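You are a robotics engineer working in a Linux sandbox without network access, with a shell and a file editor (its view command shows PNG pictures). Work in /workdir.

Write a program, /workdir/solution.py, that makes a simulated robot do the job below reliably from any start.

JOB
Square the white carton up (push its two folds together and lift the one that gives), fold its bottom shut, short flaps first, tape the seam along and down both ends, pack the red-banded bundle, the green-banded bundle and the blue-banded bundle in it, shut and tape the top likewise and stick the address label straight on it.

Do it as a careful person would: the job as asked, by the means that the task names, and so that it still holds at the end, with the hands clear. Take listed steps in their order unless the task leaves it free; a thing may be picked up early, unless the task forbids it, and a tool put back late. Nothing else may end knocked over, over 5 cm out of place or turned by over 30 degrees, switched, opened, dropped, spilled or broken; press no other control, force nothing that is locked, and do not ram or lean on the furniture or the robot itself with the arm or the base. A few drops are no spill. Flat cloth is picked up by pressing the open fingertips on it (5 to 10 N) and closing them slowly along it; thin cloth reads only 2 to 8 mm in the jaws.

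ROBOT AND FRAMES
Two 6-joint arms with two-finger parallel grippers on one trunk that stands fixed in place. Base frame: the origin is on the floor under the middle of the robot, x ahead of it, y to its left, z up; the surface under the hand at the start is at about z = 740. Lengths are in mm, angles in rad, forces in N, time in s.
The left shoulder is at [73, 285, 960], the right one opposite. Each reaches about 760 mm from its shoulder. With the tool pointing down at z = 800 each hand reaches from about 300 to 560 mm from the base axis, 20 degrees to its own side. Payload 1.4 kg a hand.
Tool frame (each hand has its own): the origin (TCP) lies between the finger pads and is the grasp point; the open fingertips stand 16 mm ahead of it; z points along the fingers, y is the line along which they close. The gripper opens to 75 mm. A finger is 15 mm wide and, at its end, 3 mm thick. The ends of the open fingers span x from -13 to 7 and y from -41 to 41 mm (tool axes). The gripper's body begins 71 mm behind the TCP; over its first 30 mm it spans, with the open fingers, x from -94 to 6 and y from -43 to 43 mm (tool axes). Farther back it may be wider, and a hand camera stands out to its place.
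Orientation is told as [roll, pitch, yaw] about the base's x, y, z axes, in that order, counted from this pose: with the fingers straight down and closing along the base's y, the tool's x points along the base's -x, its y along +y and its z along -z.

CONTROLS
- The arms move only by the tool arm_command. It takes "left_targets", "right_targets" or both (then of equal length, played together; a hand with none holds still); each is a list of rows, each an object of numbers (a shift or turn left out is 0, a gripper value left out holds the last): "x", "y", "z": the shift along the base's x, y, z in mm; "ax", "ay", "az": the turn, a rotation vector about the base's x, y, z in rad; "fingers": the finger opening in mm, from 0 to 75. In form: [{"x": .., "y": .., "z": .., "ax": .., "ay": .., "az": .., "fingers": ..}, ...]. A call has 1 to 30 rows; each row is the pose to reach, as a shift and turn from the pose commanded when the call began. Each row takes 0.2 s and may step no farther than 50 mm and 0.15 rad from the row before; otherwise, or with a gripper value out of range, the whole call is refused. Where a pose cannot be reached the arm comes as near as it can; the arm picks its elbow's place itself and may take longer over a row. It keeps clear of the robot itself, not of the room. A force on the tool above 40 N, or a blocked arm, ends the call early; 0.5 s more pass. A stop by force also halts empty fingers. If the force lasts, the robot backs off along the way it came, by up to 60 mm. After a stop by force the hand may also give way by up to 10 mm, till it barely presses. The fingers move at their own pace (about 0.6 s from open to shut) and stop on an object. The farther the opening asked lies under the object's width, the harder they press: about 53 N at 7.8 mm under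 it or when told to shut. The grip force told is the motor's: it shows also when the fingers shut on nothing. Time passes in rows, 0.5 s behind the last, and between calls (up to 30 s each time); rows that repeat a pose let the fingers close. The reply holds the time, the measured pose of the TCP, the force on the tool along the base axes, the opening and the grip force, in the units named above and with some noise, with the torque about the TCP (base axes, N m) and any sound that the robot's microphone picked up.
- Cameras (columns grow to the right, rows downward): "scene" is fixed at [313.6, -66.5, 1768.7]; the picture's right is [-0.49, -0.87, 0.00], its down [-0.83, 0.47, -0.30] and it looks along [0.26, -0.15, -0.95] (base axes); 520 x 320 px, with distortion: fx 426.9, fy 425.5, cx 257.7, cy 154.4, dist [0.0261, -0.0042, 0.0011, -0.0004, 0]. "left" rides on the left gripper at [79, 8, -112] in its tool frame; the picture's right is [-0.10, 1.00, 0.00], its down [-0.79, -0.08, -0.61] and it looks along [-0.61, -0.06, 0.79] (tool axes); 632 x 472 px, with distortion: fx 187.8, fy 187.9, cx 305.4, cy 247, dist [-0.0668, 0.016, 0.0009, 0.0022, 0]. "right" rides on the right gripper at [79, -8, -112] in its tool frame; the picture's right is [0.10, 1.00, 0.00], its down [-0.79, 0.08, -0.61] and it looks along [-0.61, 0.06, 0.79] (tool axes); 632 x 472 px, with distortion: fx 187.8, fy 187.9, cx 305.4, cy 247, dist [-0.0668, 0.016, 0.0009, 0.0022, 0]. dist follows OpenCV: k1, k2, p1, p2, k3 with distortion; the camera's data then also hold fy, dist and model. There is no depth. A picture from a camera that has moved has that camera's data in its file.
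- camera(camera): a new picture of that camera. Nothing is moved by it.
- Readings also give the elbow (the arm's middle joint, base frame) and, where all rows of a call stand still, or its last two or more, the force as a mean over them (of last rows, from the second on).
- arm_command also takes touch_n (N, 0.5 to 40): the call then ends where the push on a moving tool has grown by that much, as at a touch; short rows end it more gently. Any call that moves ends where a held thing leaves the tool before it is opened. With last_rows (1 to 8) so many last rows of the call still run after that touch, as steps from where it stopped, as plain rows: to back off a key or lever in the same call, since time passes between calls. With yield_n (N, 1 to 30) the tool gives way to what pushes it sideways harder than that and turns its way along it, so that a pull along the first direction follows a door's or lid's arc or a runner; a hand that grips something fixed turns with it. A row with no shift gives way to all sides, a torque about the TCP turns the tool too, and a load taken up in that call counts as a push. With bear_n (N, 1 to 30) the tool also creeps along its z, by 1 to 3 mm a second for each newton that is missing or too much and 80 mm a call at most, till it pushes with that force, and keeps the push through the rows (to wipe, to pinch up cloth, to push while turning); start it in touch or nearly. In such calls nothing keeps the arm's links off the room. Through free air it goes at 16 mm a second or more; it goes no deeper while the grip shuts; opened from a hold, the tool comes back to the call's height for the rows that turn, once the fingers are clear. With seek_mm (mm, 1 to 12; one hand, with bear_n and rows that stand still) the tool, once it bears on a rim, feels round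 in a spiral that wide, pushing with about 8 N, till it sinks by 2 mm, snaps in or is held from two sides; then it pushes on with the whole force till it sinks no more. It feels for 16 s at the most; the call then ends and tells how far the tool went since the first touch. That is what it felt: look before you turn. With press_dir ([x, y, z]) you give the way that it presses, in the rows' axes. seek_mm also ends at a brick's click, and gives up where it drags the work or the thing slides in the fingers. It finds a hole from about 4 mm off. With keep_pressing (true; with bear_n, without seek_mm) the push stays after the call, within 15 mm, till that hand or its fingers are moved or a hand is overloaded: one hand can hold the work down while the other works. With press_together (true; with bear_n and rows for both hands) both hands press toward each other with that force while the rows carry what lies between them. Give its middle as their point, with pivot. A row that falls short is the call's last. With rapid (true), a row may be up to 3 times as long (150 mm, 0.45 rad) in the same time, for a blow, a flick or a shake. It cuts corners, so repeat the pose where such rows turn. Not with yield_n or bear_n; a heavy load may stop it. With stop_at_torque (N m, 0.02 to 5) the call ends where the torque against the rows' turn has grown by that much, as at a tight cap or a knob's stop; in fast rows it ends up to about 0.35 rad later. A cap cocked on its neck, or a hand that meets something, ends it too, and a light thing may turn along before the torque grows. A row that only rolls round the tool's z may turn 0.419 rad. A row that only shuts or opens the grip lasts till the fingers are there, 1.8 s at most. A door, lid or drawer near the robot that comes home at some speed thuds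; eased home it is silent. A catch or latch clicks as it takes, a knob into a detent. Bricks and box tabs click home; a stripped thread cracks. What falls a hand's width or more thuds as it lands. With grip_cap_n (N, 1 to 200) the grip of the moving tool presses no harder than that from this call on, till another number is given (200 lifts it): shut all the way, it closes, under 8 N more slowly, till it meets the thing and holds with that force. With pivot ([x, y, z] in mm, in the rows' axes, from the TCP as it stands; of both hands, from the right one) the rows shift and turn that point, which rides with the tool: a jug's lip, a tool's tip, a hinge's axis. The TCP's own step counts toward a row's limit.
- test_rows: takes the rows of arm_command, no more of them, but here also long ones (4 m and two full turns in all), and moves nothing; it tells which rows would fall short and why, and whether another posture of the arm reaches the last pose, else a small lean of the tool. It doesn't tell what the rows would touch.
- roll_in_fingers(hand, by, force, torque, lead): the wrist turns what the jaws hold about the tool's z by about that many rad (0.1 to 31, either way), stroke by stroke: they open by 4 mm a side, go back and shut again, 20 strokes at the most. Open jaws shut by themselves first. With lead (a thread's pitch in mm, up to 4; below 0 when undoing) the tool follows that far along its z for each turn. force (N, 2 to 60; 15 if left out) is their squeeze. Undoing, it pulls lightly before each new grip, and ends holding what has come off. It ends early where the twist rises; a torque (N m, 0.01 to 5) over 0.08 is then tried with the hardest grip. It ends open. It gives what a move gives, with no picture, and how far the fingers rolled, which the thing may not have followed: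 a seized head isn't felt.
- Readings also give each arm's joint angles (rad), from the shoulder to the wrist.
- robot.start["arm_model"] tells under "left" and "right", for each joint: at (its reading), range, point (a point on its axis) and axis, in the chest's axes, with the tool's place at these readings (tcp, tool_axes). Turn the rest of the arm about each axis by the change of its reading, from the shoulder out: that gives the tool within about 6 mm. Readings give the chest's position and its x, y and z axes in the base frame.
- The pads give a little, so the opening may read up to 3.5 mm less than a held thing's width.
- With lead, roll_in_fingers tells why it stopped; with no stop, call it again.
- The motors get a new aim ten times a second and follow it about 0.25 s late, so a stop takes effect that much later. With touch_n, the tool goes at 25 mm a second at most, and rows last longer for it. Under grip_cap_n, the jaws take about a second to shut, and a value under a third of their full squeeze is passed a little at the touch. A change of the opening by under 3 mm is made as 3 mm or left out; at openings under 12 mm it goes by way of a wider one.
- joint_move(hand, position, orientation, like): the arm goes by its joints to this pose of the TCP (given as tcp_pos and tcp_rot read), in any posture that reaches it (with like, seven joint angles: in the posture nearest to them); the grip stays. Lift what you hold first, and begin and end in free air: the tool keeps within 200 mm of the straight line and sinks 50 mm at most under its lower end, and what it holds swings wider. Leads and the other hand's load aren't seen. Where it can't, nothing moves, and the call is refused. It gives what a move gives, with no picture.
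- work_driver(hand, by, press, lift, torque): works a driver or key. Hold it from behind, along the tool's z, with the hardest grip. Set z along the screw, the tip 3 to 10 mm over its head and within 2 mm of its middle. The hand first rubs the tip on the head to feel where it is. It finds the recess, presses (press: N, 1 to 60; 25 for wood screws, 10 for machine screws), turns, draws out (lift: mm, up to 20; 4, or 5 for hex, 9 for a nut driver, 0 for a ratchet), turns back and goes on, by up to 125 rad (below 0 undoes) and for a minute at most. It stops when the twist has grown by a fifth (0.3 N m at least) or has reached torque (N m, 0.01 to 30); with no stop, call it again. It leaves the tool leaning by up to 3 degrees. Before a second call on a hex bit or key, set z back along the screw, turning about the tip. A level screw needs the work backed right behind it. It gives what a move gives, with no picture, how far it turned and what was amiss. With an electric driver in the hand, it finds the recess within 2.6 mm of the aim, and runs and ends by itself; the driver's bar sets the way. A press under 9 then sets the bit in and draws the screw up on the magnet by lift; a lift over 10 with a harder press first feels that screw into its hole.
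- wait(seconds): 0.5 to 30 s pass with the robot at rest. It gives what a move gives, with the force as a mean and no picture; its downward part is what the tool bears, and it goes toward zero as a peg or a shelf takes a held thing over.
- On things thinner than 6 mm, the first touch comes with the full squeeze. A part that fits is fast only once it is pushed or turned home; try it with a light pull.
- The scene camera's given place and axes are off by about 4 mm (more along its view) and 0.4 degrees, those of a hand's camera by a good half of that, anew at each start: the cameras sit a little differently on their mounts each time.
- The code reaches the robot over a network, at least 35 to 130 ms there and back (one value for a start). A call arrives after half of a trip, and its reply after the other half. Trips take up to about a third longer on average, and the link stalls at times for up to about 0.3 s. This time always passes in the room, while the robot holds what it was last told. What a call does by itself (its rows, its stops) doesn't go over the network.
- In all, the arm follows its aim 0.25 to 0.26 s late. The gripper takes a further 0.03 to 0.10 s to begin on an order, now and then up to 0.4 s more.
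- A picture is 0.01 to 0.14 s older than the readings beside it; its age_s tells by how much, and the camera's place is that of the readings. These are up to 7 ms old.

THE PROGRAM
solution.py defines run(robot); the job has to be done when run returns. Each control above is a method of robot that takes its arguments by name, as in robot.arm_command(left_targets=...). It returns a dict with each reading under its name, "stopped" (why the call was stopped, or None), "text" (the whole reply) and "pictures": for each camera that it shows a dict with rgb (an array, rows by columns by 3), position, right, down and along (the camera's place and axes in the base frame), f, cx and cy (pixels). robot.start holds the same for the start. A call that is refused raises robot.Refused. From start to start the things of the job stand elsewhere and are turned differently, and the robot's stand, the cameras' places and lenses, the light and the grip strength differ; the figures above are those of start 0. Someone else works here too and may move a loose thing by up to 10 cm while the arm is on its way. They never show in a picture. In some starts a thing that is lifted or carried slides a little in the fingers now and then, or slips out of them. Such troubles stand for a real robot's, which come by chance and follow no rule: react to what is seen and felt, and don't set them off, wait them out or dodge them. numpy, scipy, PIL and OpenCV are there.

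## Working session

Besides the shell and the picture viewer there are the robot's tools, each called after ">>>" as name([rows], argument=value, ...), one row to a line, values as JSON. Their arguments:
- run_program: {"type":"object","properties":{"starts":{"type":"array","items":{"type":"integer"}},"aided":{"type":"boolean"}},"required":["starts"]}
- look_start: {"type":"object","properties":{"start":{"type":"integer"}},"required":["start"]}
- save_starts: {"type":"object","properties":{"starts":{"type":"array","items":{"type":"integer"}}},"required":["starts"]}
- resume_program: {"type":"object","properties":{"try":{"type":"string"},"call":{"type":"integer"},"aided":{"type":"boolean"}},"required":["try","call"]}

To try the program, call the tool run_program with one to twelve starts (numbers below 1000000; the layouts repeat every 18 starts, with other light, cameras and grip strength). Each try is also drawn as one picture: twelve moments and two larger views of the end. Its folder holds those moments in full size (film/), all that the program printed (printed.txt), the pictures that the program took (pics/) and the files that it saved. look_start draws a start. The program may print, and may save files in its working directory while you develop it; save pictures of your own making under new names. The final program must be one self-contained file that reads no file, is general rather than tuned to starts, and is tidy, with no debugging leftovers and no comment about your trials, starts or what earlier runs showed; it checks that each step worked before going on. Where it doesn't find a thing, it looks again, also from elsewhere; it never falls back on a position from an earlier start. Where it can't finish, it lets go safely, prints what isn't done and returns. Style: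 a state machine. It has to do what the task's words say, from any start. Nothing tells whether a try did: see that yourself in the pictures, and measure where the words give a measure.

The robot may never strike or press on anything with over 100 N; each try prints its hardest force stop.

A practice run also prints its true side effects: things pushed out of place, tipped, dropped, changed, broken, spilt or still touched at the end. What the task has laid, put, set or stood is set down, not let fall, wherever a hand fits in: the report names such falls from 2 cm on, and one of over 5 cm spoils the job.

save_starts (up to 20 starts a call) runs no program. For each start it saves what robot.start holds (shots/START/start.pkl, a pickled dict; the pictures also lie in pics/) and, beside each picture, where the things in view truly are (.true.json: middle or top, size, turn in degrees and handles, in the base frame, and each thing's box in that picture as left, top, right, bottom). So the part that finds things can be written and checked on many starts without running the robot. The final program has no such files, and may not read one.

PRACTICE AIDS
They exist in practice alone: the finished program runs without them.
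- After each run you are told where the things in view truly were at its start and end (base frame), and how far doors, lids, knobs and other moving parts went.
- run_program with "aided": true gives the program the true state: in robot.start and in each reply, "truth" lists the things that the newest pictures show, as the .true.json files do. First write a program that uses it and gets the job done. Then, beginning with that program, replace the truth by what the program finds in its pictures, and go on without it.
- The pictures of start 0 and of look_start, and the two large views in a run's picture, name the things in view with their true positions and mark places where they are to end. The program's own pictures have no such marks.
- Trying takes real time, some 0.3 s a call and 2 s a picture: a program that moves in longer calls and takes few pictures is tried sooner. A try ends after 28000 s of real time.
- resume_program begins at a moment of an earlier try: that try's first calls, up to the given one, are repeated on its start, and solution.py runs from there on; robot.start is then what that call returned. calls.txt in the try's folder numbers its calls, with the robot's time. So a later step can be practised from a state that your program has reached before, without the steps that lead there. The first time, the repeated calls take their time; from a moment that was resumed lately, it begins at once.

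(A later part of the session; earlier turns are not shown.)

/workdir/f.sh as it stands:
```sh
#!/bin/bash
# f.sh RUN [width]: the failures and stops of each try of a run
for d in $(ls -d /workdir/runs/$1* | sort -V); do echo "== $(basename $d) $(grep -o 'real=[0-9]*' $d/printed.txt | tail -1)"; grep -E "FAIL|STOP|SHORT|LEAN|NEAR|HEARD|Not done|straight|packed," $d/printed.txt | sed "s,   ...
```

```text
start 111: the program ran to its end; ended at 595 s after 227 calls; force stops 0; side effects: bundle red is still touched; bundle green is still touched; bundle blue is still touched; picture: runs/116_start111/film.png
truly, at the start (base frame, mm): white carton middle [305.0, -297.0, 742.0], turned -97.0 degrees; red-banded bundle middle [530.0, 49.0, 757.0], turned 23.0 degrees; white carton inside top [260.0, -292.0, 818.0], turned -97.0 degrees; green-banded bundle middle [372.0, -62.0, 757.0], turned -128.0 degrees; blue-banded bundle middle [519.0, -120.0, 757.0], turned -28.0 degrees; address label middle [632.0, -171.0, 815.0], turned -129.0 degrees; white carton left wall middle [309.0, -262.0, 748.0], turned to 2.0 degrees (shut 90.0, open 0.0); white carton left bottom flap middle [225.0, -252.0, 748.0], turned to 0.0 degrees (shut 90.0, open 0.0); white carton front bottom flap middle [217.0, -286.0, 742.0], turned to 0.0 degrees (shut 90.0, open 0.0); white carton left top flap middle [393.0, -272.0, 748.0], turned to 0.0 degrees (shut 90.0, open 0.0); white carton front top flap middle [393.0, -308.0, 742.0], turned to 0.0 degrees (shut 90.0, open 0.0); white carton back wall middle [287.0, -446.0, 751.0], turned to 178.0 degrees (shut 90.0, open 0.0); white carton back bottom flap middle [199.0, -435.0, 751.0], turned to 0.0 degrees (shut 90.0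, open 0.0); white carton back top flap middle [375.0, -456.0, 751.0], turned to 0.0 degrees (shut 90.0, open 0.0); red tape gun middle [63.0, -574.0, 769.0], turned -25.0 degrees; carton leaflet middle [597.0, -544.0, 873.0], turned -139.0 degrees
truly, at the end (base frame, mm): white carton middle [400.0, -161.0, 742.0], turned -111.0 degrees; red-banded bundle middle [128.0, 83.0, 873.0], turned -13.0 degrees; white carton inside top [358.0, -144.0, 818.0], turned -111.0 degrees; green-banded bundle middle [129.0, -11.0, 873.0], turned 166.0 degrees; blue-banded bundle middle [130.0, -104.0, 873.0], turned 165.0 degrees; address label middle [632.0, -171.0, 815.0], turned -129.0 degrees; white carton back wall middle [355.0, -275.0, 831.0], turned to 145.3 degrees (shut 90.0, open 0.0); white carton back top flap middle [437.0, -308.0, 831.0], turned to 0.0 degrees (shut 90.0, open 0.0); white carton back bottom flap middle [272.0, -243.0, 831.0], turned to 0.0 degrees (shut 90.0, open 0.0); white carton right wall middle [337.0, -322.0, 785.0], turned to 34.7 degrees (shut 90.0, open 0.0); white carton right top flap middle [416.0, -352.0, 785.0], turned to -0.0 degrees (shut 90.0, open 0.0); carton leaflet middle [597.0, -544.0, 873.0], turned -139.0 degrees; red tape gun middle [63.0, -574.0, 769.0], turned -25.0 degrees
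truly, parts that move: white carton left wall turns from 90 (shut) to 0 (open) degrees: 2 at the start, 2 to 90.7 on the way, 34.7 at the end; white carton left bottom flap turns from 90 (shut) to 0 (open) degrees: 0 at the start, 0 to 0 on the way, 0 at the end; white carton front bottom flap turns from 90 (shut) to 0 (open) degrees: 0 at the start, 0 to 0.2 on the way, 0.2 at the end; white carton left top flap turns from 90 (shut) to 0 (open) degrees: 0 at the start, 0 to 0 on the way, 0 at the end; white carton front top flap turns from 90 (shut) to 0 (open) degrees: 0 at the start, 0 to 0.1 on the way, 0.1 at the end; white carton back wall turns from 90 (shut) to 0 (open) degrees: 178 at the start, 89.3 to 178 on the way, 145.3 at the end; white carton back bottom flap turns from 90 (shut) to 0 (open) degrees: 0 at the start, 0 to 0 on the way, 0 at the end; white carton back top flap turns from 90 (shut) to 0 (open) degrees: 0 at the start, 0 to 0 on the way, 0 at the end

start 121: the program ran to its end; ended at 390 s after 211 calls; force stops 1, the hardest at 40 N; side effects: bundle red is still touched; bundle green is still touched; bundle blue is still touched; picture: runs/116_start121/film.png
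truly, at the start (base frame, mm): red-banded bundle middle [554.0, -24.0, 757.0], turned 110.0 degrees; white carton inside top [300.0, -204.0, 818.0], turned -134.0 degrees; green-banded bundle middle [442.0, -66.0, 757.0], turned -23.0 degrees; blue-banded bundle middle [532.0, -218.0, 757.0], turned 125.0 degrees; address label middle [667.0, -176.0, 815.0], turned -138.0 degrees; white carton front top flap middle [397.0, -296.0, 742.0], turned to 0.0 degrees (shut 90.0, open 0.0); white carton back top flap middle [292.0, -404.0, 751.0], turned to 0.0 degrees (shut 90.0, open 0.0); white carton left top flap middle [418.0, -268.0, 748.0], turned to 0.0 degrees (shut 90.0, open 0.0); white carton back wall middle [229.0, -342.0, 751.0], turned to 178.0 degrees (shut 90.0, open 0.0); white carton left wall middle [357.0, -209.0, 748.0], turned to 2.0 degrees (shut 90.0, open 0.0); carton leaflet middle [522.0, -499.0, 873.0], turned -136.0 degrees; white carton left bottom flap middle [296.0, -150.0, 748.0], turned to 0.0 degrees (shut 90.0, open 0.0); white carton front bottom flap middle [269.0, -173.0, 742.0], turned to 0.0 degrees (shut 90.0, open 0.0); white carton back bottom flap middle [165.0, -281.0, 751.0], turned to 0.0 degrees (shut 90.0, open 0.0); red tape gun middle [121.0, -594.0, 769.0], turned -29.0 degrees; label feeder middle [685.0, -195.0, 777.0], turned -138.0 degrees
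truly, at the end (base frame, mm): white carton middle [401.0, -228.0, 742.0], turned -84.0 degrees; red-banded bundle middle [126.0, 82.0, 873.0], turned 165.0 degrees; white carton inside top [357.0, -233.0, 818.0], turned -84.0 degrees; green-banded bundle middle [132.0, -10.0, 873.0], turned -15.0 degrees; blue-banded bundle middle [129.0, -104.0, 873.0], turned 165.0 degrees; white carton back bottom flap middle [317.0, -280.0, 889.0], turned to 0.0 degrees (shut 90.0, open 0.0); white carton right bottom flap middle [331.0, -369.0, 815.0], turned to 0.0 degrees (shut 90.0, open 0.0); white carton back wall middle [406.0, -270.0, 889.0], turned to 106.5 degrees (shut 90.0, open 0.0); white carton right wall middle [416.0, -360.0, 815.0], turned to 73.5 degrees (shut 90.0, open 0.0); red tape gun middle [121.0, -594.0, 769.0], turned -29.0 degrees; carton leaflet middle [522.0, -499.0, 873.0], turned -136.0 degrees; white carton back top flap middle [494.0, -260.0, 889.0], turned to 0.1 degrees (shut 90.0, open 0.0)
truly, parts that move: white carton front top flap turns from 90 (shut) to 0 (open) degrees: 0 at the start, 0 to 0.9 on the way, 0.9 at the end; white carton back top flap turns from 90 (shut) to 0 (open) degrees: 0 at the start, 0 to 0.1 on the way, 0.1 at the end; white carton left top flap turns from 90 (shut) to 0 (open) degrees: 0 at the start, 0 to 0 on the way, 0 at the end; white carton back wall turns from 90 (shut) to 0 (open) degrees: 178 at the start, 45 to 178 on the way, 106.5 at the end; white carton left wall turns from 90 (shut) to 0 (open) degrees: 2 at the start, 2 to 135 on the way, 73.5 at the end; white carton left bottom flap turns from 90 (shut) to 0 (open) degrees: 0 at the start, 0 to 0 on the way, 0 at the end; white carton front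 bottom flap turns from 90 (shut) to 0 (open) degrees: 0 at the start, 0 to 0.5 on the way, 0.5 at the end; white carton back bottom flap turns from 90 (shut) to 0 (open) degrees: 0 at the start, 0 to 0 on the way, 0 at the end

start 124: the program ran to its end; ended at 624 s after 234 calls; force stops 0; side effects: bundle red is still touched; bundle green is still touched; bundle blue is still touched; picture: runs/116_start124/film.png
truly, at the start (base frame, mm): white carton middle [331.0, -301.0, 742.0], turned -124.0 degrees; red-banded bundle middle [580.0, -15.0, 757.0], turned 122.0 degrees; white carton inside top [294.0, -276.0, 818.0], turned -124.0 degrees; green-banded bundle middle [369.0, -58.0, 757.0], turned -133.0 degrees; blue-banded bundle middle [483.0, -144.0, 757.0], turned -157.0 degrees; address label middle [680.0, -128.0, 815.0], turned -164.0 degrees; white carton left bottom flap middle [280.0, -224.0, 748.0], turned to 0.0 degrees (shut 90.0, open 0.0); white carton left wall middle [350.0, -272.0, 748.0], turned to 2.0 degrees (shut 90.0, open 0.0); white carton front bottom flap middle [257.0, -251.0, 742.0], turned to 0.0 degrees (shut 90.0, open 0.0); white carton left top flap middle [421.0, -319.0, 748.0], turned to 0.0 degrees (shut 90.0, open 0.0); white carton front top flap middle [404.0, -350.0, 742.0], turned to 0.0 degrees (shut 90.0, open 0.0); white carton back bottom flap middle [173.0, -375.0, 751.0], turned to 0.0 degrees (shut 90.0, open 0.0); white carton back wall middle [247.0, -425.0, 751.0], turned to 178.0 degrees (shut 90.0, open 0.0); white carton back top flap middle [320.0, -475.0, 751.0], turned to 0.0 degrees (shut 90.0, open 0.0); carton leaflet middle [491.0, -555.0, 873.0], turned -133.0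 degrees
truly, at the end (base frame, mm): white carton middle [388.0, -154.0, 742.0], turned -109.0 degrees; red-banded bundle middle [113.0, 86.0, 873.0], turned 166.0 degrees; white carton inside top [346.0, -140.0, 818.0], turned -109.0 degrees; green-banded bundle middle [114.0, -9.0, 873.0], turned 166.0 degrees; blue-banded bundle middle [116.0, -106.0, 873.0], turned 165.0 degrees; address label middle [680.0, -128.0, 815.0], turned -164.0 degrees; white carton back wall middle [349.0, -269.0, 834.0], turned to 144.0 degrees (shut 90.0, open 0.0); white carton back bottom flap middle [265.0, -240.0, 834.0], turned to 0.0 degrees (shut 90.0, open 0.0); white carton back top flap middle [434.0, -297.0, 834.0], turned to 0.0 degrees (shut 90.0, open 0.0); white carton right wall middle [333.0, -317.0, 786.0], turned to 36.0 degrees (shut 90.0, open 0.0); white carton right top flap middle [414.0, -344.0, 786.0], turned to -0.0 degrees (shut 90.0, open 0.0); carton leaflet middle [491.0, -555.0, 873.0], turned -133.0 degrees; red tape gun middle [69.0, -581.0, 769.0], turned -41.0 degrees
truly, parts that move: white carton left bottom flap turns from 90 (shut) to 0 (open) degrees: 0 at the start, 0 to 0 on the way, 0 at the end; white carton left wall turns from 90 (shut) to 0 (open) degrees: 2 at the start, 2 to 91.2 on the way, 36 at the end; white carton front bottom flap turns from 90 (shut) to 0 (open) degrees: 0 at the start, 0 to 0.2 on the way, 0.2 at the end; white carton left top flap turns from 90 (shut) to 0 (open) degrees: 0 at the start, 0 to 0 on the way, 0 at the end; white carton front top flap turns from 90 (shut) to 0 (open) degrees: 0 at the start, 0 to 0.1 on the way, 0.1 at the end; white carton back bottom flap turns from 90 (shut) to 0 (open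) degrees: 0 at the start, 0 to 0 on the way, 0 at the end; white carton back wall turns from 90 (shut) to 0 (open) degrees: 178 at the start, 88.8 to 178 on the way, 144 at the end; white carton back top flap turns from 90 (shut) to 0 (open) degrees: 0 at the start, 0 to 0 on the way, 0 at the end

start 114: the program ran to its end; ended at 458 s after 204 calls; force stops 1, the hardest at 40 N; side effects: bundle red is still touched; bundle green is still touched; bundle blue is still touched; picture: runs/116_start114/film.png
truly, at the start (base frame, mm): red-banded bundle middle [506.0, -210.0, 757.0], turned -76.0 degrees; white carton inside top [280.0, -216.0, 818.0], turned -135.0 degrees; green-banded bundle middle [407.0, -18.0, 757.0], turned 102.0 degrees; blue-banded bundle middle [508.0, 81.0, 757.0], turned -119.0 degrees; address label middle [590.0, -110.0, 815.0], turned -135.0 degrees; white carton left wall middle [336.0, -223.0, 748.0], turned to 2.0 degrees (shut 90.0, open 0.0); white carton back wall middle [205.0, -354.0, 751.0], turned to 178.0 degrees (shut 90.0, open 0.0); white carton front bottom flap middle [248.0, -185.0, 742.0], turned to 0.0 degrees (shut 90.0, open 0.0); white carton front top flap middle [374.0, -310.0, 742.0], turned to 0.0 degrees (shut 90.0, open 0.0); white carton left bottom flap middle [276.0, -163.0, 748.0], turned to 0.0 degrees (shut 90.0, open 0.0); white carton left top flap middle [396.0, -283.0, 748.0], turned to 0.0 degrees (shut 90.0, open 0.0); white carton back bottom flap middle [142.0, -291.0, 751.0], turned to 0.0 degrees (shut 90.0, open 0.0); white carton back top flap middle [268.0, -416.0, 751.0], turned to 0.0 degrees (shut 90.0, open 0.0); carton leaflet middle [505.0, -547.0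, 873.0], turned -135.0 degrees; label feeder middle [609.0, -128.0, 777.0], turned -135.0 degrees; red tape gun middle [30.0, -548.0, 769.0], turned -35.0 degrees
truly, at the end (base frame, mm): white carton middle [366.0, -97.0, 742.0], turned -97.0 degrees; red-banded bundle middle [116.0, -9.0, 873.0], turned -15.0 degrees; white carton inside top [322.0, -91.0, 818.0], turned -97.0 degrees; green-banded bundle middle [110.0, 85.0, 873.0], turned 165.0 degrees; blue-banded bundle middle [112.0, -105.0, 873.0], turned 0.0 degrees; address label middle [590.0, -110.0, 815.0], turned -135.0 degrees; white carton back wall middle [357.0, -173.0, 874.0], turned to 120.9 degrees (shut 90.0, open 0.0); white carton back bottom flap middle [268.0, -162.0, 874.0], turned to 0.1 degrees (shut 90.0, open 0.0); white carton right wall middle [347.0, -246.0, 807.0], turned to 59.1 degrees (shut 90.0, open 0.0); carton leaflet middle [505.0, -547.0, 873.0], turned -135.0 degrees; white carton back top flap middle [445.0, -184.0, 874.0], turned to 0.0 degrees (shut 90.0, open 0.0); white carton right top flap middle [431.0, -256.0, 807.0], turned to 0.5 degrees (shut 90.0, open 0.0); white carton left bottom flap middle [291.0, -13.0, 809.0], turned to 0.1 degrees (shut 90.0, open 0.0); white carton left wall middle [376.0, -24.0, 809.0], turned to 59.1 degrees (shut 90.0, open 0.0); red tape gun middle [30.0, -548.0, 769.0], turned -35.0 degrees
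truly, parts that move: white carton left wall turns from 90 (shut) to 0 (open) degrees: 2 at the start, 2 to 135.1 on the way, 59.1 at the end; white carton back wall turns from 90 (shut) to 0 (open) degrees: 178 at the start, 45 to 178 on the way, 120.9 at the end; white carton front bottom flap turns from 90 (shut) to 0 (open) degrees: 0 at the start, 0 to 0.5 on the way, 0.4 at the end; white carton front top flap turns from 90 (shut) to 0 (open) degrees: 0 at the start, 0 to 0.1 on the way, 0.1 at the end; white carton left bottom flap turns from 90 (shut) to 0 (open) degrees: 0 at the start, 0 to 0.1 on the way, 0.1 at the end; white carton left top flap turns from 90 (shut) to 0 (open) degrees: 0 at the start, 0 to 0.1 on the way, 0.1 at the end; white carton back bottom flap turns from 90 (shut) to 0 (open) degrees: 0 at the start, 0 to 0.1 on the way, 0.1 at the end; white carton back top flap turns from 90 (shut) to 0 (open) degrees: 0 at the start, 0 to 0 on the way, 0 at the end

start 116: the program ran to its end; ended at 566 s after 240 calls; force stops 1, the hardest at 40 N; side effects: bundle red is still touched; bundle green is still touched; bundle blue is still touched; picture: runs/116_start116/film.png
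truly, at the start (base frame, mm): white carton middle [256.0, -212.0, 742.0], turned -128.0 degrees; red-banded bundle middle [496.0, 60.0, 757.0], turned -149.0 degrees; white carton inside top [221.0, -184.0, 818.0], turned -128.0 degrees; green-banded bundle middle [533.0, -80.0, 757.0], turned 131.0 degrees; blue-banded bundle middle [448.0, -121.0, 757.0], turned -61.0 degrees; address label middle [660.0, -149.0, 815.0], turned -109.0 degrees; white carton front top flap middle [326.0, -267.0, 742.0], turned to 0.0 degrees (shut 90.0, open 0.0); white carton left top flap middle [345.0, -237.0, 748.0], turned to 0.0 degrees (shut 90.0, open 0.0); white carton left wall middle [278.0, -184.0, 748.0], turned to 2.0 degrees (shut 90.0, open 0.0); white carton back top flap middle [233.0, -384.0, 751.0], turned to 0.0 degrees (shut 90.0, open 0.0); white carton back wall middle [163.0, -329.0, 751.0], turned to 178.0 degrees (shut 90.0, open 0.0); white carton left bottom flap middle [212.0, -131.0, 748.0], turned to 0.0 degrees (shut 90.0, open 0.0); white carton front bottom flap middle [187.0, -156.0, 742.0], turned to 0.0 degrees (shut 90.0, open 0.0); white carton back bottom flap middle [93.0, -274.0, 751.0], turned to 0.0 degrees (shut 90.0, open 0.0); carton leaflet middle [509.0, -486.0, 873.0], turned -126.0 degrees
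truly, at the end (base frame, mm): white carton middle [402.0, -195.0, 742.0], turned -109.0 degrees; red-banded bundle middle [120.0, 83.0, 873.0], turned 166.0 degrees; white carton inside top [359.0, -181.0, 818.0], turned -109.0 degrees; green-banded bundle middle [112.0, -9.0, 873.0], turned -14.0 degrees; blue-banded bundle middle [113.0, -107.0, 873.0], turned 0.0 degrees; address label middle [660.0, -149.0, 815.0], turned -109.0 degrees; white carton back bottom flap middle [295.0, -234.0, 878.0], turned to -1.2 degrees (shut 90.0, open 0.0); white carton back wall middle [379.0, -262.0, 877.0], turned to 118.5 degrees (shut 90.0, open 0.0); white carton right bottom flap middle [274.0, -307.0, 809.0], turned to 1.3 degrees (shut 90.0, open 0.0); white carton right wall middle [355.0, -334.0, 809.0], turned to 61.5 degrees (shut 90.0, open 0.0); white carton back top flap middle [463.0, -291.0, 877.0], turned to 0.4 degrees (shut 90.0, open 0.0); white carton right top flap middle [435.0, -361.0, 809.0], turned to 1.2 degrees (shut 90.0, open 0.0); white carton front bottom flap middle [317.0, -166.0, 742.0], turned to 0.1 degrees (shut 90.0, open 0.0); white carton left bottom flap middle [345.0, -96.0, 810.0], turned to 1.5 degrees (shut 90.0, open 0.0); white carton left wall middle [426.0, -123.0, 811.0], turned to 61.5 degrees (shut 90.0, open 0.0); carton leaflet middle [531.0, -510.0, 873.0], turned -129.0 degrees
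truly, parts that move: white carton front top flap turns from 90 (shut) to 0 (open) degrees: 0 at the start, 0 to 1.1 on the way, 0.7 at the end; white carton left top flap turns from 90 (shut) to 0 (open) degrees: 0 at the start, 0 to 0.7 on the way, 0.5 at the end; white carton left wall turns from 90 (shut) to 0 (open) degrees: 2 at the start, 2 to 135 on the way, 61.5 at the end; white carton back top flap turns from 90 (shut) to 0 (open) degrees: 0 at the start, 0 to 0.5 on the way, 0.4 at the end; white carton back wall turns from 90 (shut) to 0 (open) degrees: 178 at the start, 45 to 178 on the way, 118.5 at the end; white carton left bottom flap turns from 90 (shut) to 0 (open) degrees: 0 at the start, 0 to 1.6 on the way, 1.5 at the end; white carton front bottom flap turns from 90 (shut) to 0 (open) degrees: 0 at the start, -0.9 to 0.8 on the way, 0.1 at the end; white carton back bottom flap turns from 90 (shut) to 0 (open) degrees: 0 at the start, -1.3 to 0 on the way, -1.2 at the end

start 118: the program ran to its end; ended at 661 s after 235 calls; force stops 0; side effects: bundle red is still touched; bundle green is still touched; bundle blue is still touched; picture: runs/116_start118/film.png
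truly, at the start (base frame, mm): white carton middle [350.0, -273.0, 742.0], turned -122.0 degrees; red-banded bundle middle [695.0, -18.0, 757.0], turned -32.0 degrees; white carton inside top [312.0, -249.0, 818.0], turned -122.0 degrees; green-banded bundle middle [455.0, -52.0, 757.0], turned 50.0 degrees; blue-banded bundle middle [544.0, -158.0, 757.0], turned -145.0 degrees; address label middle [645.0, -217.0, 815.0], turned -109.0 degrees; white carton front bottom flap middle [275.0, -226.0, 742.0], turned to 0.0 degrees (shut 90.0, open 0.0); white carton left bottom flap middle [297.0, -198.0, 748.0], turned to 0.0 degrees (shut 90.0, open 0.0); white carton left wall middle [369.0, -243.0, 748.0], turned to 2.0 degrees (shut 90.0, open 0.0); white carton back bottom flap middle [195.0, -353.0, 751.0], turned to 0.0 degrees (shut 90.0, open 0.0); white carton back wall middle [271.0, -400.0, 751.0], turned to 178.0 degrees (shut 90.0, open 0.0); white carton right bottom flap middle [180.0, -385.0, 744.0], turned to -0.0 degrees (shut 90.0, open 0.0); white carton front top flap middle [425.0, -320.0, 742.0], turned to 0.0 degrees (shut 90.0, open 0.0); white carton left top flap middle [441.0, -288.0, 748.0], turned to 0.0 degrees (shut 90.0, open 0.0); white carton right wall middle [252.0, -430.0, 744.0], turned to 2.0 degrees (shut 90.0, open 0.0); white carton back top flap middle [346.0, -447.0, 751.0], turned to 0.0 degrees (shut 90.0, open 0.0)
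truly, at the end (base frame, mm): white carton middle [410.0, -131.0, 742.0], turned -104.0 degrees; red-banded bundle middle [98.0, -13.0, 873.0], turned -165.0 degrees; white carton inside top [366.0, -120.0, 818.0], turned -104.0 degrees; green-banded bundle middle [125.0, 89.0, 873.0], turned -15.0 degrees; blue-banded bundle middle [122.0, -104.0, 873.0], turned -164.0 degrees; address label middle [645.0, -217.0, 815.0], turned -109.0 degrees; white carton back bottom flap middle [293.0, -229.0, 830.0], turned to 0.0 degrees (shut 90.0, open 0.0); white carton back wall middle [379.0, -251.0, 830.0], turned to 145.9 degrees (shut 90.0, open 0.0); white carton right bottom flap middle [285.0, -277.0, 784.0], turned to -0.0 degrees (shut 90.0, open 0.0); white carton right wall middle [367.0, -298.0, 784.0], turned to 34.1 degrees (shut 90.0, open 0.0); white carton back top flap middle [465.0, -273.0, 830.0], turned to 0.0 degrees (shut 90.0, open 0.0); white carton right top flap middle [449.0, -319.0, 784.0], turned to -0.0 degrees (shut 90.0, open 0.0); red tape gun middle [193.0, -615.0, 769.0], turned -49.0 degrees
truly, parts that move: white carton front bottom flap turns from 90 (shut) to 0 (open) degrees: 0 at the start, 0 to 0.2 on the way, 0.2 at the end; white carton left bottom flap turns from 90 (shut) to 0 (open) degrees: 0 at the start, 0 to 0 on the way, 0 at the end; white carton left wall turns from 90 (shut) to 0 (open) degrees: 2 at the start, 2 to 90.8 on the way, 34.1 at the end; white carton back bottom flap turns from 90 (shut) to 0 (open) degrees: 0 at the start, 0 to 0 on the way, 0 at the end; white carton back wall turns from 90 (shut) to 0 (open) degrees: 178 at the start, 89.2 to 178 on the way, 145.9 at the end; white carton right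 bottom flap turns from 90 (shut) to 0 (open) degrees: -0 at the start, -0 to -0 on the way, -0 at the end; white carton front top flap turns from 90 (shut) to 0 (open) degrees: 0 at the start, 0 to 0.3 on the way, 0.3 at the end; white carton left top flap turns from 90 (shut) to 0 (open) degrees: 0 at the start, 0 to 0 on the way, 0 at the end
```

```bash
cd /workdir && ./f.sh 116 150 5
```

```text
== 116_start111 real=919
 171 the carton is not to be seen @stand_up:2008 < g:3186 < find_carton:1889
 189 the carton is not to be seen @stand_up:2008 < g:3186 < find_carton:1889
 207 the carton is not to be seen @stand_up:2008 < g:3186 < find_carton:1889
 224 the carton has not stayed open @stand_up:2010
Not done: shutting and taping its bottom, packing the red-banded bundle, packing the green-banded bundle, packing the blue-banded bundle, shutting and
== 116_start112 real=997
 169 the carton is not to be seen @stand_up:2008 < g:3186 < find_carton:1889
 188 the carton is not to be seen @stand_up:2008 < g:3186 < find_carton:1889
 208 the carton is not to be seen @stand_up:2008 < g:3186 < find_carton:1889
 226 the carton is not to be seen @stand_up:2008 < g:3186 < find_carton:1889
Not done: shutting and taping its bottom, packing the red-banded bundle, packing the green-banded bundle, packing the blue-banded bundle, shutting and
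== 116_start113 real=954
STOP 176 stopped in row 15 (right hand): the force on the tool passed its limit at 43 N (the readings are from after the stop); the commanded pose is 
 213 the carton has not stayed open @stand_up:2010
 221 the carton has not stayed open @stand_up:2010
 229 the carton has not stayed open @stand_up:2010
 237 the carton has not stayed open @stand_up:2010
== 116_start114 real=784
STOP 145 stopped in row 11 (left hand): the force on the tool passed its limit at 40 N (the readings are from after the stop); the commanded pose is n
 180 the carton is not to be seen @stand_up:2008 < g:3186 < find_carton:1889
 187 the carton has not stayed open @stand_up:2010
 194 the carton has not stayed open @stand_up:2010
 201 the carton has not stayed open @stand_up:2010
== 116_start115 real=1014
 189 the carton is not to be seen @stand_up:2008 < g:3186 < find_carton:1889
 208 the carton is not to be seen @stand_up:2008 < g:3186 < find_carton:1889
 225 the carton is not to be seen @stand_up:2008 < g:3186 < find_carton:1889
 244 the carton is not to be seen @stand_up:2008 < g:3186 < find_carton:1889
Not done: shutting and taping its bottom, packing the red-banded bundle, packing the green-banded bundle, packing the blue-banded bundle, shutting and
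== 116_start116 real=963
STOP 78 stopped in row 1 (left hand): the held thing left the tool; the commanded pose is now the measured one
 80 something has slipped from the left hand @shelve:1689 < bring_on:1675 < to_shelf:1624 < move_bundle:1612
STOP 160 stopped in row 16 (right hand): the force on the tool passed its limit at 40 N (the readings are from after the stop); the commanded pose is 
 196 the carton is not to be seen @stand_up:2008 < g:3186 < find_carton:1889
 215 the carton is not to be seen @stand_up:2008 < g:3186 < find_carton:1889
== 116_start117 real=1042
 126 the green-banded bundle was not gripped @shelve:1689 < bring_on:1675 < to_shelf:1624 < move_bundle:1611
 204 the carton is not to be seen @stand_up:2008 < g:3186 < find_carton:1889
 224 the carton is not to be seen @stand_up:2008 < g:3186 < find_carton:1889
 243 the carton is not to be seen @stand_up:2008 < g:3186 < find_carton:1889
 263 the carton is not to be seen @stand_up:2008 < g:3186 < find_carton:1889
== 116_start118 real=990
 173 the carton is not to be seen @stand_up:2008 < g:3186 < find_carton:1889
 193 the carton is not to be seen @stand_up:2008 < g:3186 < find_carton:1889
 213 the carton is not to be seen @stand_up:2008 < g:3186 < find_carton:1889
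 232 the carton is not to be seen @stand_up:2008 < g:3186 < find_carton:1889
Not done: shutting and taping its bottom, packing the red-banded bundle, packing the green-banded bundle, packing the blue-banded bundle, shutting and
== 116_start120 real=439
 71 the green-banded bundle is not where it was @shelve:1689 < bring_on:1675 < to_shelf:1624 < move_bundle:1611
 110 the red-banded bundle was not gripped @shelve:1689 < bring_on:1675 < to_shelf:1624 < move_bundle:1611
 115 the red-banded bundle is not where it was @shelve:1689 < bring_on:1675 < to_shelf:1624 < move_bundle:1611
 118 no bundle can be reached @shelve:1689 < bring_on:1678
 120 no bundle can be reached @shelve:1689 < bring_on:1678
== 116_start121 real=616
 87 the green-banded bundle is not where it was @shelve:1689 < bring_on:1675 < to_shelf:1624 < move_bundle:1611
STOP 157 stopped in row 4 (left hand): the force on the tool passed its limit at 40 N (the readings are from after the stop); the commanded pose is no
 159 Stopped a move was cut short: stopped in row 4 (left hand): the force on the tool passed its limit at 40 N (the readings are from after the stop)
 177 the flat carton is not to be seen @place_flat:1793 < find_flat_again:1737
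 194 the flat carton is not to be seen @place_flat:1793 < find_flat_again:1737
== 116_start122 real=1042
STOP 77 stopped in row 4 (left hand): the held thing left the tool; the commanded pose is now the measured one
 79 something has slipped from the left hand @shelve:1689 < bring_on:1675 < to_shelf:1624 < move_bundle:1611
NEAR 115 right wall -13
NEAR 117 right wall -14
NEAR 118 right wall -13
== 116_start124 real=951
 173 the carton is not to be seen @stand_up:2008 < g:3186 < find_carton:1889
 193 the carton is not to be seen @stand_up:2008 < g:3186 < find_carton:1889
 213 the carton is not to be seen @stand_up:2008 < g:3186 < find_carton:1889
 231 the carton is not to be seen @stand_up:2008 < g:3186 < find_carton:1889
Not done: shutting and taping its bottom, packing the red-banded bundle, packing the green-banded bundle, packing the blue-banded bundle, shutting and
```

```bash
cd /workdir && for s in 111 112 113 114 116 117 121; do echo == $s; awk '/-> square_up/{f=1} f{print} /-> stand_up/{if(f) exit}' runs/116_start$s/printed.txt | sed 's/  */ /g; s/ L-\?0 R-\?0 F-\?0 B-\?0//; s/yaw //' | grep -v "locate\|^ *$" | tail -14 | cut -c1-130; done
```

```text
== 111
 [138] 70 4 0 | [ 387. -203. 815.] -111 [-0.01 -1. -0. ] th 72 | l0,0,-1 r-2,-4,-0
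 [139] 88 3 2 | [ 396. -182. 820.] -111 [-0.01 -1. -0. ] th 90 | l-0,-0,-1 r-2,-3,1
 [140] 90 1.5 5 | [ 396. -180. 820.] -111 [-0.01 -1. -0. ] th 91 | l-0,0,-2 r1,-3,0
 [141] roof 0.6 [ 0.76 0.08 -0.64] | [ 396. -180. 819.] -111 [-0. -1. 0.] th 90 | l2,14,-5 r1,-3,1
 [144] taken over | [ 376. -234. 793.] -111 [-0. -1. 0.] th 41 | l-14,32,-13 r2,2,-0
 [145] 105 6 | [ 377. -218. 787.] -111 [-0. -1. 0.] th 35 | l-19,51,-18 r3,2,0
 [146] 120 5 | [ 377. -218. 787.] -111 [-0. -1. 0.] th 35 | l-15,40,-16 r3,2,0
 [147] 137 5 | [ 377. -218. 787.] -111 [-0. -1. 0.] th 35 | l-15,38,-17 r3,2,0
 [148] 137 5 | [ 377. -218. 787.] -111 [-0. -1. 0.] th 35 | l-14,38,-17 r3,2,0
 [149] 137 5 | [ 377. -218. 787.] -111 [-0. -1. 0.] th 35 | l-14,38,-17 r3,2,0
 [150] 120 2 | [ 377. -218. 787.] -111 [-0. -1. 0.] th 35 | l-6,17,-7 r3,2,0
 [151] 100 1 | [ 377. -218. 787.] -111 [-0. -1. 0.] th 35 | l-2,6,-2 r3,2,0
 [152] 88 0 | [ 377. -218. 787.] -111 [-0. -1. 0.] th 35 | l0,-3,0 r3,2,0
[153] -> stand_up t=310 real=525
== 112
 [136] 70 4 0 | [ 385. -198. 816.] -106 [-0.01 -1. -0. ] th 72 | l0,-0,-0 r-4,-3,-1
 [137] 88 3 2 | [ 391. -177. 820.] -106 [-0.01 -1. 0. ] th 90 | l0,-1,-0 r-3,-3,-0
 [138] 90 1.5 5 | [ 392. -175. 820.] -106 [-0.01 -1. 0. ] th 91 | l0,-1,-0 r-1,-3,-1
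 [139] roof 0.6 [ 0.74 0.21 -0.64] | [ 391. -175. 819.] -106 [-0. -1. 0.] th 90 | l5,7,-4 r-1,-3,-1
 [144] taken over | [ 377. -227. 793.] -106 [-0. -1. 0.] th 41 | l-15,27,-14 r0,0,-1
 [145] 105 6 | [ 377. -221. 789.] -106 [-0. -1. 0.] th 37 | l-19,47,-20 r0,0,-0
 [146] 120 5 | [ 377. -221. 789.] -106 [-0. -1. 0.] th 37 | l-15,35,-18 r0,0,-0
 [147] 137 5 | [ 377. -221. 789.] -106 [-0. -1. 0.] th 37 | l-13,34,-18 r0,0,-0
 [148] 137 5 | [ 377. -221. 789.] -106 [-0. -1. 0.] th 37 | l-13,34,-18 r0,0,-0
 [149] 137 5 | [ 377. -221. 789.] -106 [-0. -1. 0.] th 37 | l-13,34,-18 r0,0,-0
 [150] 120 2 | [ 377. -221. 789.] -106 [-0. -1. 0.] th 37 | l-7,14,-6 r0,0,-0
 [151] 100 1 | [ 377. -221. 789.] -107 [-0. -1. 0.] th 37 | l-3,-2,-2 r0,0,-0
 [152] 88 0 | [ 377. -221. 789.] -107 [-0. -1. 0.] th 37 | l1,-10,-0 r0,0,-0
[153] -> stand_up t=311 real=526
== 113
 [173] 88 3 2 | [348. -23. 820.] -93 [-0.01 -1. -0. ] th 91 | l0,-1,1 r-5,-3,-2
 [174] 90 1.5 5 | [348. -22. 820.] -93 [-0.01 -1. -0. ] th 92 | l-0,-0,1 r-3,-2,-2
 [175] roof 0.6 [ 0.68 -0.35 -0.64] | [347. -22. 819.] -93 [-0. -1. -0.] th 92 | l-1,6,-6 r-3,-2,-2
STOP 176 stopped in row 15 (right hand): the force on the tool passed its limit at 43 N (the readings are from after the stop); th
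 [185] taken over | [ 339. -165. 910.] -99 [-0.95 -0.3 -0. ] th 131 L0 R1 F0 B1 | l-17,-16,17 r7,-5,-3
 [186] 105 6 | [ 334. -171. 849.] -98 [-0.88 -0.48 -0. ] th 68 L0 R1 F0 B0 | l45,21,-14 r4,-2,-3
 [187] 120 5 | [ 334. -172. 847.] -98 [-0.88 -0.47 -0. ] th 67 L0 R1 F0 B0 | l39,15,-14 r4,-2,-3
 [188] 137 5 | [ 334. -173. 846.] -98 [-0.88 -0.47 -0. ] th 66 L0 R1 F0 B0 | l33,13,-12 r4,-2,-3
 [189] 137 5 | [ 334. -173. 846.] -98 [-0.88 -0.47 -0. ] th 66 L0 R1 F0 B0 | l33,12,-12 r4,-2,-3
 [190] 137 5 | [ 334. -173. 846.] -98 [-0.88 -0.47 -0. ] th 66 L0 R1 F0 B0 | l32,12,-12 r4,-2,-2
 [191] 120 2 | [ 334. -173. 846.] -98 [-0.89 -0.47 -0. ] th 66 L0 R1 F0 B0 | l28,6,-12 r4,-2,-2
 [192] 100 1 | [ 334. -173. 845.] -98 [-0.89 -0.46 -0. ] th 66 L0 R1 F0 B0 | l26,1,-15 r4,-2,-2
 [193] 88 0 | [ 334. -189. 840.] -99 [-0.87 -0.49 -0. ] th 60 L0 R1 F0 B0 | l22,15,-14 r13,-8,-1
[194] -> stand_up t=404 real=708
== 114
 [142] 88 3 2 | [ 347. -133. 820.] -103 [-0.01 -1. 0. ] th 89 | l-0,0,-1 r-1,-1,-1
 [143] 90 1.5 5 | [ 348. -131. 820.] -103 [-0.01 -1. 0. ] th 91 | l-0,-0,-0 r0,-1,-1
 [144] roof 0.6 [ 0.61 -0.19 -0.77] | [ 348. -131. 819.] -103 [-0. -1. 0.] th 90 | l1,1,-1 r0,-1,-1
STOP 145 stopped in row 11 (left hand): the force on the tool passed its limit at 40 N (the readings are from after the stop); the
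 [153] taken over | [ 355. -236. 905.] 148 [-1. 0. -0.] th 135 | l-85,-1,11 r13,-12,2
 [154] 105 6 | [ 355. -236. 905.] -97 [-1. -0. 0.] th 135 | l-75,-27,17 r8,-6,-1
 [155] 120 5 | [ 360. -236. 852.] -108 [-0.99 -0.17 0. ] th 80 | l40,7,-8 r6,-1,-3
 [156] 137 5 | [ 360. -236. 852.] -108 [-0.99 -0.17 0. ] th 80 | l41,9,-10 r6,-1,-2
 [157] 137 5 | [ 360. -236. 852.] -107 [-0.99 -0.17 0. ] th 80 | l41,9,-11 r6,-1,-2
 [158] 137 5 | [ 360. -236. 852.] -107 [-0.99 -0.17 0. ] th 80 | l42,10,-11 r6,-1,-2
 [159] 120 2 | [ 360. -236. 852.] -107 [-0.99 -0.17 0. ] th 80 | l36,5,-8 r6,-1,-2
 [160] 100 1 | [ 355. -253. 845.] -108 [-0.9 -0.43 -0.01] th 63 | l30,21,-6 r6,-1,-1
 [161] 88 0 | [ 356. -271. 843.] -108 [-0.86 -0.51 0. ] th 55 | l20,38,-1 r17,-6,4
[162] -> stand_up t=306 real=557
== 116
 [157] 88 3 2 | [ 362. -126. 820.] -107 [-0.01 -1. -0. ] th 89 | l-2,1,0 r-3,-3,-1
 [158] 90 1.5 5 | [ 363. -124. 820.] -106 [-0.01 -1. -0. ] th 91 | l-2,0,0 r-2,-2,-1
 [159] roof 0.6 [ 0.62 -0.15 -0.77] | [ 363. -123. 819.] -106 [-0. -1. -0.] th 90 | l1,0,-2 r-2,-2,-1
STOP 160 stopped in row 16 (right hand): the force on the tool passed its limit at 40 N (the readings are from after the stop); th
 [169] taken over | [ 287. -203. 931.] -74 [-0.95 -0.24 0.2 ] th 135 L1 R1 F0 B1 | l22,7,-5 r5,-4,-5
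 [170] 105 6 | [ 291. -189. 927.] -81 [-0.91 -0.35 0.22] th 125 L1 R1 F0 B1 | l28,-1,-11 r5,-3,-6
 [171] 120 5 | [ 300. -167. 917.] -91 [-0.81 -0.53 0.23] th 111 L1 R1 F0 B1 | l22,-1,-8 r5,-1,-5
 [172] 137 5 | [ 309. -147. 899.] -96 [-0.64 -0.73 0.24] th 94 L1 R1 F0 B1 | l19,-1,-3 r4,-0,-5
 [173] 137 5 | [ 309. -147. 899.] -96 [-0.64 -0.73 0.24] th 94 L1 R1 F0 B1 | l19,-1,-3 r4,-0,-5
 [174] 137 5 | [ 309. -147. 899.] -96 [-0.64 -0.73 0.24] th 94 L1 R1 F0 B1 | l19,-1,-3 r4,-0,-5
 [175] 120 2 | [ 300. -162. 917.] -89 [-0.79 -0.56 0.26] th 105 L1 R1 F0 B1 | l14,-8,-5 r4,-1,-4
 [176] 100 1 | [ 285. -203. 933.] -58 [-0.95 -0.18 0.25] th 133 L1 R1 F0 B1 | l-4,-16,0 r3,-3,-4
 [177] 88 0 | [ 286. -208. 932.] -62 [-0.96 -0.18 0.23] th 135 L1 R1 F0 B1 | l2,8,7 r4,-5,-3
[178] -> stand_up t=322 real=554
== 117
 [171] 70 4 0 | [ 389. -124. 815.] -106 [-0.01 -1. -0. ] th 71 | l0,0,-0 r-2,-2,1
 [172] 88 3 2 | [ 395. -101. 820.] -106 [-0.01 -1. -0. ] th 90 | l-0,0,-0 r-2,-2,0
 [173] 90 1.5 5 | [396. -99. 820.] -106 [-0.01 -1. 0. ] th 91 | l-0,0,-0 r-0,-1,0
 [174] roof 0.6 [ 0.62 -0.15 -0.77] | [395. -98. 819.] -106 [-0. -1. 0.] th 90 | l3,3,-4 r-0,-1,0
 [177] taken over | [404. -87. 792.] -106 [ 0. -1. -0.] th 40 L0 R-0 F0 B1 | l-15,39,-6 r-1,2,-0
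 [178] 105 6 | [404. -86. 792.] -106 [-0. -1. 0.] th 40 L0 R-0 F0 B1 | l-14,42,-6 r-1,2,-0
 [179] 120 5 | [405. -82. 789.] -106 [ 0. -1. 0.] th 37 L0 R-0 F0 B1 | l-11,33,-6 r-1,2,-0
 [180] 137 5 | [413. -59. 781.] -105 [-0. -1. -0.] th 30 L0 R-0 F0 B1 | l-8,23,-4 r-1,2,-0
 [181] 137 5 | [413. -59. 781.] -105 [-0. -1. -0.] th 30 L0 R-0 F0 B1 | l-8,23,-4 r-1,2,-0
 [182] 137 5 | [413. -59. 781.] -105 [-0. -1. 0.] th 30 L0 R-0 F0 B1 | l-8,23,-4 r-1,2,-0
 [183] 120 2 | [413. -59. 781.] -105 [-0. -1. 0.] th 30 L0 R-0 F0 B1 | l-6,19,-2 r-1,2,-0
 [184] 100 1 | [413. -59. 781.] -105 [-0. -1. -0.] th 30 L0 R-0 F0 B1 | l-3,6,0 r-1,2,-0
 [185] 88 0 | [413. -59. 781.] -105 [-0. -1. -0.] th 30 L0 R-0 F0 B1 | l-0,-3,-0 r-1,2,-0
[186] -> stand_up t=372 real=599
== 121
 [155] 105 6 | [ 339. -230. 912.] -117 [-0.94 -0.33 0. ] th 133 | l-50,-32,29 r12,-4,-4
 [156] 120 5 | [ 350. -208. 900.] -116 [-0.82 -0.57 0. ] th 119 | l-38,-25,35 r11,-0,-4
STOP 157 stopped in row 4 (left hand): the force on the tool passed its limit at 40 N (the readings are from after the stop); the 
 FAIL 159 Stopped a move was cut short: stopped in row 4 (left hand): the force on the tool passed its limit at 40 N (the readings
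square_up: a move was cut short: stopped in row 4 (left hand): the force on the tool passed its limit at 40 N (the readings are fr
[163] -> place_flat t=313 real=536
 FAIL 177 Failed the flat carton is not to be seen at: place_flat:1793 < find_flat_again:1737
place_flat: the flat carton is not to be seen
[180] -> place_flat t=341 real=578
 FAIL 194 Failed the flat carton is not to be seen at: place_flat:1793 < find_flat_again:1737
place_flat: the flat carton is not to be seen
[197] -> place_flat t=369 real=616
 FAIL 211 Failed the flat carton is not to be seen at: place_flat:1793 < find_flat_again:1737
end 211
```

```bash
cd /workdir && awk '/^def fold_stop/{f=1} f{print} /^def find_flat_again/{if(f) exit}' runs/114_start123/solution.py; awk '/^def square_up/{f=1} f{print} /^# -----/{if(f) exit}' runs/114_start123/solution.py | tail -32; for s in 123 112 113; do echo == $s; awk '/-> square_up/{f=1} f{print} /-> stand_up/{if(f) exit}' runs/114_start$s/printed.txt | sed 's/  */ /g; s/ L-\?0 R-\?0 F-\?0 B-\?0//; s/yaw //' | grep -v "locate\|^ *$" | tail -14 | cut -c1-130; done; ./f.sh 114 110 2
```

```text
def fold_stop(lean, opened=0):
    """The shut left fingers against the left fold, in the flat carton's frame, with the walls opened by degrees."""
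    return placed([-187.6, 0, 1.3 + 7 * lean], about(Y, -0.2 * opened * DEG) @ axes([0.466, lean, -1], y=-X), TIP)


def fold_lifter(opened=2):
    """The open right fingers under the right fold, which swings up on an arc."""
    spot = [35.1 + 150 * math.cos(opened * DEG), 0, 3.2 + 150 * math.sin(opened * DEG)]
    return placed(spot, axes([-0.675, 0, -1], x=-X), FINGER_EDGE)


def squeeze_scores(job, flats):
    """Scores an array of poses of the flat carton for being squared up there, for each lean of the left hand."""
    options = dict(touching=True, ignore=('arm', 'carton'))
    right = np.min([job.rate(job.right, flats @ fold_lifter(angle) + 12 * Z, -force * flats.R[:, :, 0], opening=64,
                             **options) for angle, force in ((2, 18), (50, 4), (95, 0), (143, 0))], 0)
    left = [np.min([job.rate(job.left, flats @ (fold_stop(lean, angle) + (-back, 0, 12)), opening=0, **options)
                    for angle, back in ((0, 0), (95, 10))], 0) - lean for lean in STOP_LEANS]
    lying = job.table_room(flats.at(grid((-185, -75, 35), (-130, 130), (40, 100))), ('carton', 'wall'), overhang=110)
    return np.minimum(left, np.minimum(right, lying / 30))


def find_flat_again(job, arm=None, reach=130):
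    stop, lifter = frames[left] @ fold_stop(lean), frames[right] @ fold_lifter()
    job.follow({left: [Step(stop + (-4 * along - 3 * Z))], right: [Step(lifter + (4 * along - 3 * Z))]}, 40)
    for force, down, up in ((0, 3, 0), (3, 3, 0), (6, 3, 0), (12, 3, 0), (18, 3, 0), (18, 0, 4), (18, 0, 12), (18, 0, 24)):
        job.follow({left: [Step(stop, force * along - 3 * Z)],
                    right: [Step(lifter + up * Z, -force * along - down * Z, point=FINGER_EDGE)]}, 30)
        job.trace(force, up)
        if abs(norm(left.true_pose().p - right.true_pose().p) - norm(stop.p - lifter.p)) > 20:
            raise Failed('a hand has slipped off its fold')
        if 0 < force < 18:
            stop, lifter = Pose(left.true_pose().p, stop.R), Pose(right.true_pose().p, lifter.R)
    frames = {left: stop @ fold_stop(lean).inverse(), right: lifter @ fold_lifter().inverse()}

    def lifting(angle, force, down):
        way = flat.R @ unit([220 + 150 * math.cos(angle * DEG), 0, 150 * math.sin(angle * DEG)])
        return {left: [Step(frames[left] @ fold_stop(lean, angle), force * way * [1, 1, 0] - 3 * Z)],
                right: [Step(frames[right] @ fold_lifter(angle), -force * way - down * Z, point=FINGER_EDGE)]}

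    for stage in ((25, 10, 0), (35, 6, 0), (50, 4, 0), (70, 4, 0), (90, 3, 2), (95, 1, 5)):
        job.follow(lifting(*stage), 40)
        job.trace(*stage)
    job.forget('carton')
    job.note_carton(Carton(flat @ OPENED, 5 * DEG))
    job.move(left, left.true_pose() + -18 * along + 18 * Z)
    job.rest(left)
    for angle, down in ((110, 3), (125, 2), (143, 2), (143, 2), (125, 1), (108, 1), (97, 0)):
        job.follow({right: lifting(angle, 0, down)[right]}, 50)
        job.trace(angle, down)
    job.shift(right, 35 * Z + 20 * along, speed=50)
    return stand_up


# ---------------------------------------------------------------- standing the carton up
== 123
 [139] 25 10 0 | [ 359. -267. 774.] -106 [-0. -1. 0.01] th 24 | l-0,0,0 r1,2,-2
 [140] 35 6 0 | [ 360. -261. 784.] -106 [-0. -1. 0.01] th 33 | l-0,-0,-1 r3,4,-3
 [141] 50 4 0 | [ 364. -249. 800.] -106 [-0. -1. 0.01] th 48 | l-0,1,-1 r3,1,-2
 [142] 70 4 0 | [ 372. -224. 815.] -106 [-0.01 -1. 0. ] th 72 | l-1,1,-1 r-3,-3,-3
 [143] 90 3 2 | [ 379. -199. 820.] -106 [-0.01 -1. 0. ] th 92 | l-1,1,-2 r-4,-3,-2
 [144] 95 1 5 | [ 380. -194. 819.] -106 [-0.02 -1. 0. ] th 96 | l-1,1,-1 r-1,-2,-2
 [147] 110 3 | [ 386. -174. 813.] -106 [-0. -1. -0.] th 112 | l0,1,0 r-2,-2,-3
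 [148] 125 2 | [ 391. -158. 804.] -106 [ 0. -1. 0.] th 126 | l0,1,0 r0,-1,-3
 [149] 143 2 | [ 405. -129. 797.] -107 [ 0. -1. 0.] th 135 | l0,1,0 r-3,-16,3
 [150] 143 2 | [ 405. -129. 797.] -107 [ 0. -1. 0.] th 135 | l0,1,0 r-3,-16,3
 [151] 125 1 | [ 401. -140. 809.] -107 [-0. -1. 0.] th 119 | l0,1,0 r-2,1,-3
 [152] 108 1 | [ 394. -163. 817.] -107 [ 0. -1. 0.] th 100 | l0,1,0 r-0,3,-1
 [153] 97 0 | [ 390. -177. 819.] -107 [-0. -1. -0.] th 88 | l0,1,0 r-0,-2,-1
[154] -> stand_up t=294 real=495
== 112
 [139] 25 10 0 | [ 381. -256. 773.] -108 [ 0. -1. -0.] th 23 | l0,1,-1 r1,3,-1
 [140] 35 6 0 | [ 382. -251. 783.] -108 [ 0. -1. -0.] th 32 | l1,1,-1 r4,6,-2
 [141] 50 4 0 | [ 386. -239. 799.] -107 [-0. -1. 0.01] th 47 | l1,0,-1 r5,3,1
 [142] 70 4 0 | [ 394. -214. 815.] -108 [-0.01 -1. 0. ] th 71 | l1,0,-1 r-2,-3,-1
 [143] 90 3 2 | [ 402. -189. 820.] -108 [-0.02 -1. 0. ] th 92 | l1,0,-0 r-2,-3,-1
 [144] 95 1 5 | [ 404. -184. 820.] -107 [-0.01 -1. -0. ] th 96 | l0,0,-0 r-0,-3,-1
 [147] 110 3 | [ 410. -162. 814.] -108 [ 0. -1. -0.] th 110 | l-1,-2,0 r1,3,-2
 [148] 125 2 | [433. -93. 813.] -108 [-0. -1. -0.] th 67 | l-1,-2,0 r7,8,-1
 [149] 143 2 | [439. -72. 811.] -108 [-0. -1. 0.] th 64 | l-1,-2,0 r7,8,-2
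 [150] 143 2 | [439. -72. 811.] -108 [-0. -1. -0.] th 63 | l-1,-2,0 r7,8,-2
 [151] 125 1 | [438. -78. 808.] -108 [-0. -1. 0.] th 58 | l-1,-2,0 r3,9,-3
 [152] 108 1 | [435. -87. 801.] -108 [-0. -1. 0.] th 50 | l-1,-2,-0 r2,7,-2
 [153] 97 0 | [435. -87. 801.] -108 [-0. -1. 0.] th 50 | l-1,-2,-0 r0,1,-1
[154] -> stand_up t=315 real=545
== 113
 [147] 25 10 0 | [ 328. -126. 772.] -87 [ 0. -1. -0.] th 22 | l-2,2,-1 r2,7,-1
 [148] 35 6 0 | [ 327. -121. 782.] -87 [-0. -1. -0.] th 31 | l-2,3,-0 r4,8,-1
 [149] 50 4 0 | [ 326. -109. 798.] -87 [-0. -1. -0.] th 47 | l-2,2,0 r5,5,1
 [150] 70 4 0 | [325. -84. 814.] -87 [-0.01 -1. -0. ] th 70 | l-2,2,-0 r1,-1,1
 [151] 90 3 2 | [323. -56. 820.] -87 [-0.01 -1. -0. ] th 92 | l-2,2,-0 r-2,-2,2
 [152] 95 1 5 | [323. -50. 820.] -87 [-0.01 -1. -0. ] th 96 | l-3,2,1 r1,-2,1
 [155] 110 3 | [321. -16. 818.] -87 [ 0. -1. 0.] th 100 | l2,1,-1 r2,4,-0
 [156] 125 2 | [318. 44. 813.] -88 [-0. -1. 0.] th 68 | l2,1,-1 r7,8,-1
 [157] 143 2 | [314. 69. 810.] -88 [ 0.01 -1. 0.01] th 61 | l2,1,-1 r6,8,-0
 [158] 143 2 | [314. 69. 810.] -88 [ 0.01 -1. 0.01] th 61 | l2,1,-1 r6,8,-0
 [159] 125 1 | [315. 64. 807.] -88 [ 0. -1. 0.] th 57 | l2,1,-1 r4,8,0
 [160] 108 1 | [316. 56. 800.] -87 [-0. -1. 0.] th 49 | l2,1,-1 r3,6,0
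 [161] 97 0 | [316. 56. 800.] -88 [-0. -1. 0.] th 49 | l2,1,-1 r-0,3,1
[162] -> stand_up t=314 real=528
== 114_start7 real=903
LEAN 141 right up to 7 N forearm 
NEAR 141 right leaflet -3
== 114_start10 real=977
 79 no free way for the left arm @shelve:1662 < bring_on:1650 < <genexpr>:1650 < to_shelf:1611
NEAR 84 left wall -4
== 114_start108 real=2409
STOP 90 stopped in row 6 (right hand): the held thing left the tool; the commanded pose is now the measured on
 92 something has slipped from the right hand @shelve:1662 < bring_on:1650 < <genexpr>:1650 < to_shelf:1611
== 114_start110 real=1726
 101 the blue-banded bundle is not where it was @shelve:1662 < bring_on:1650 < <genexpr>:1650 < to_shelf:1611
 106 the blue-banded bundle is not where it was @shelve:1662 < bring_on:1650 < <genexpr>:1650 < to_shelf:1611
== 114_start112 real=727
 165 the carton has not stayed open @stand_up:1965
 178 the carton has not stayed open @stand_up:1965
== 114_start113 real=772
 171 the carton cannot be stood up @stand_up:1982
 191 the carton is not to be seen @stand_up:1963 < g:3134 < find_carton:1844
== 114_start116 real=804
Not done: squaring the carton up, shutting and taping its bottom, packing the red-banded bundle, packing the g
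== 114_start117 real=740
STOP 105 stopped in row 10 (left hand): the force on the tool passed its limit at 40 N (the readings are from 
 107 a move was cut short: stopped in row 10 (left hand): the force on the tool passed its limit at 40 N (the 
== 114_start120 real=948
STOP 145 stopped in row 10 (left hand): the force on the tool passed its limit at 40 N (the readings are from 
 147 a move was cut short: stopped in row 10 (left hand): the force on the tool passed its limit at 40 N (the 
== 114_start122 real=1031
Not done: squaring the carton up, shutting and taping its bottom, packing the red-banded bundle, packing the g
== 114_start123 real=2166
NEAR 349 right wall 1
NEAR 350 right wall 0
== 114_start125 real=1762
HEARD 384 snap, rip
HEARD 393 snap
```

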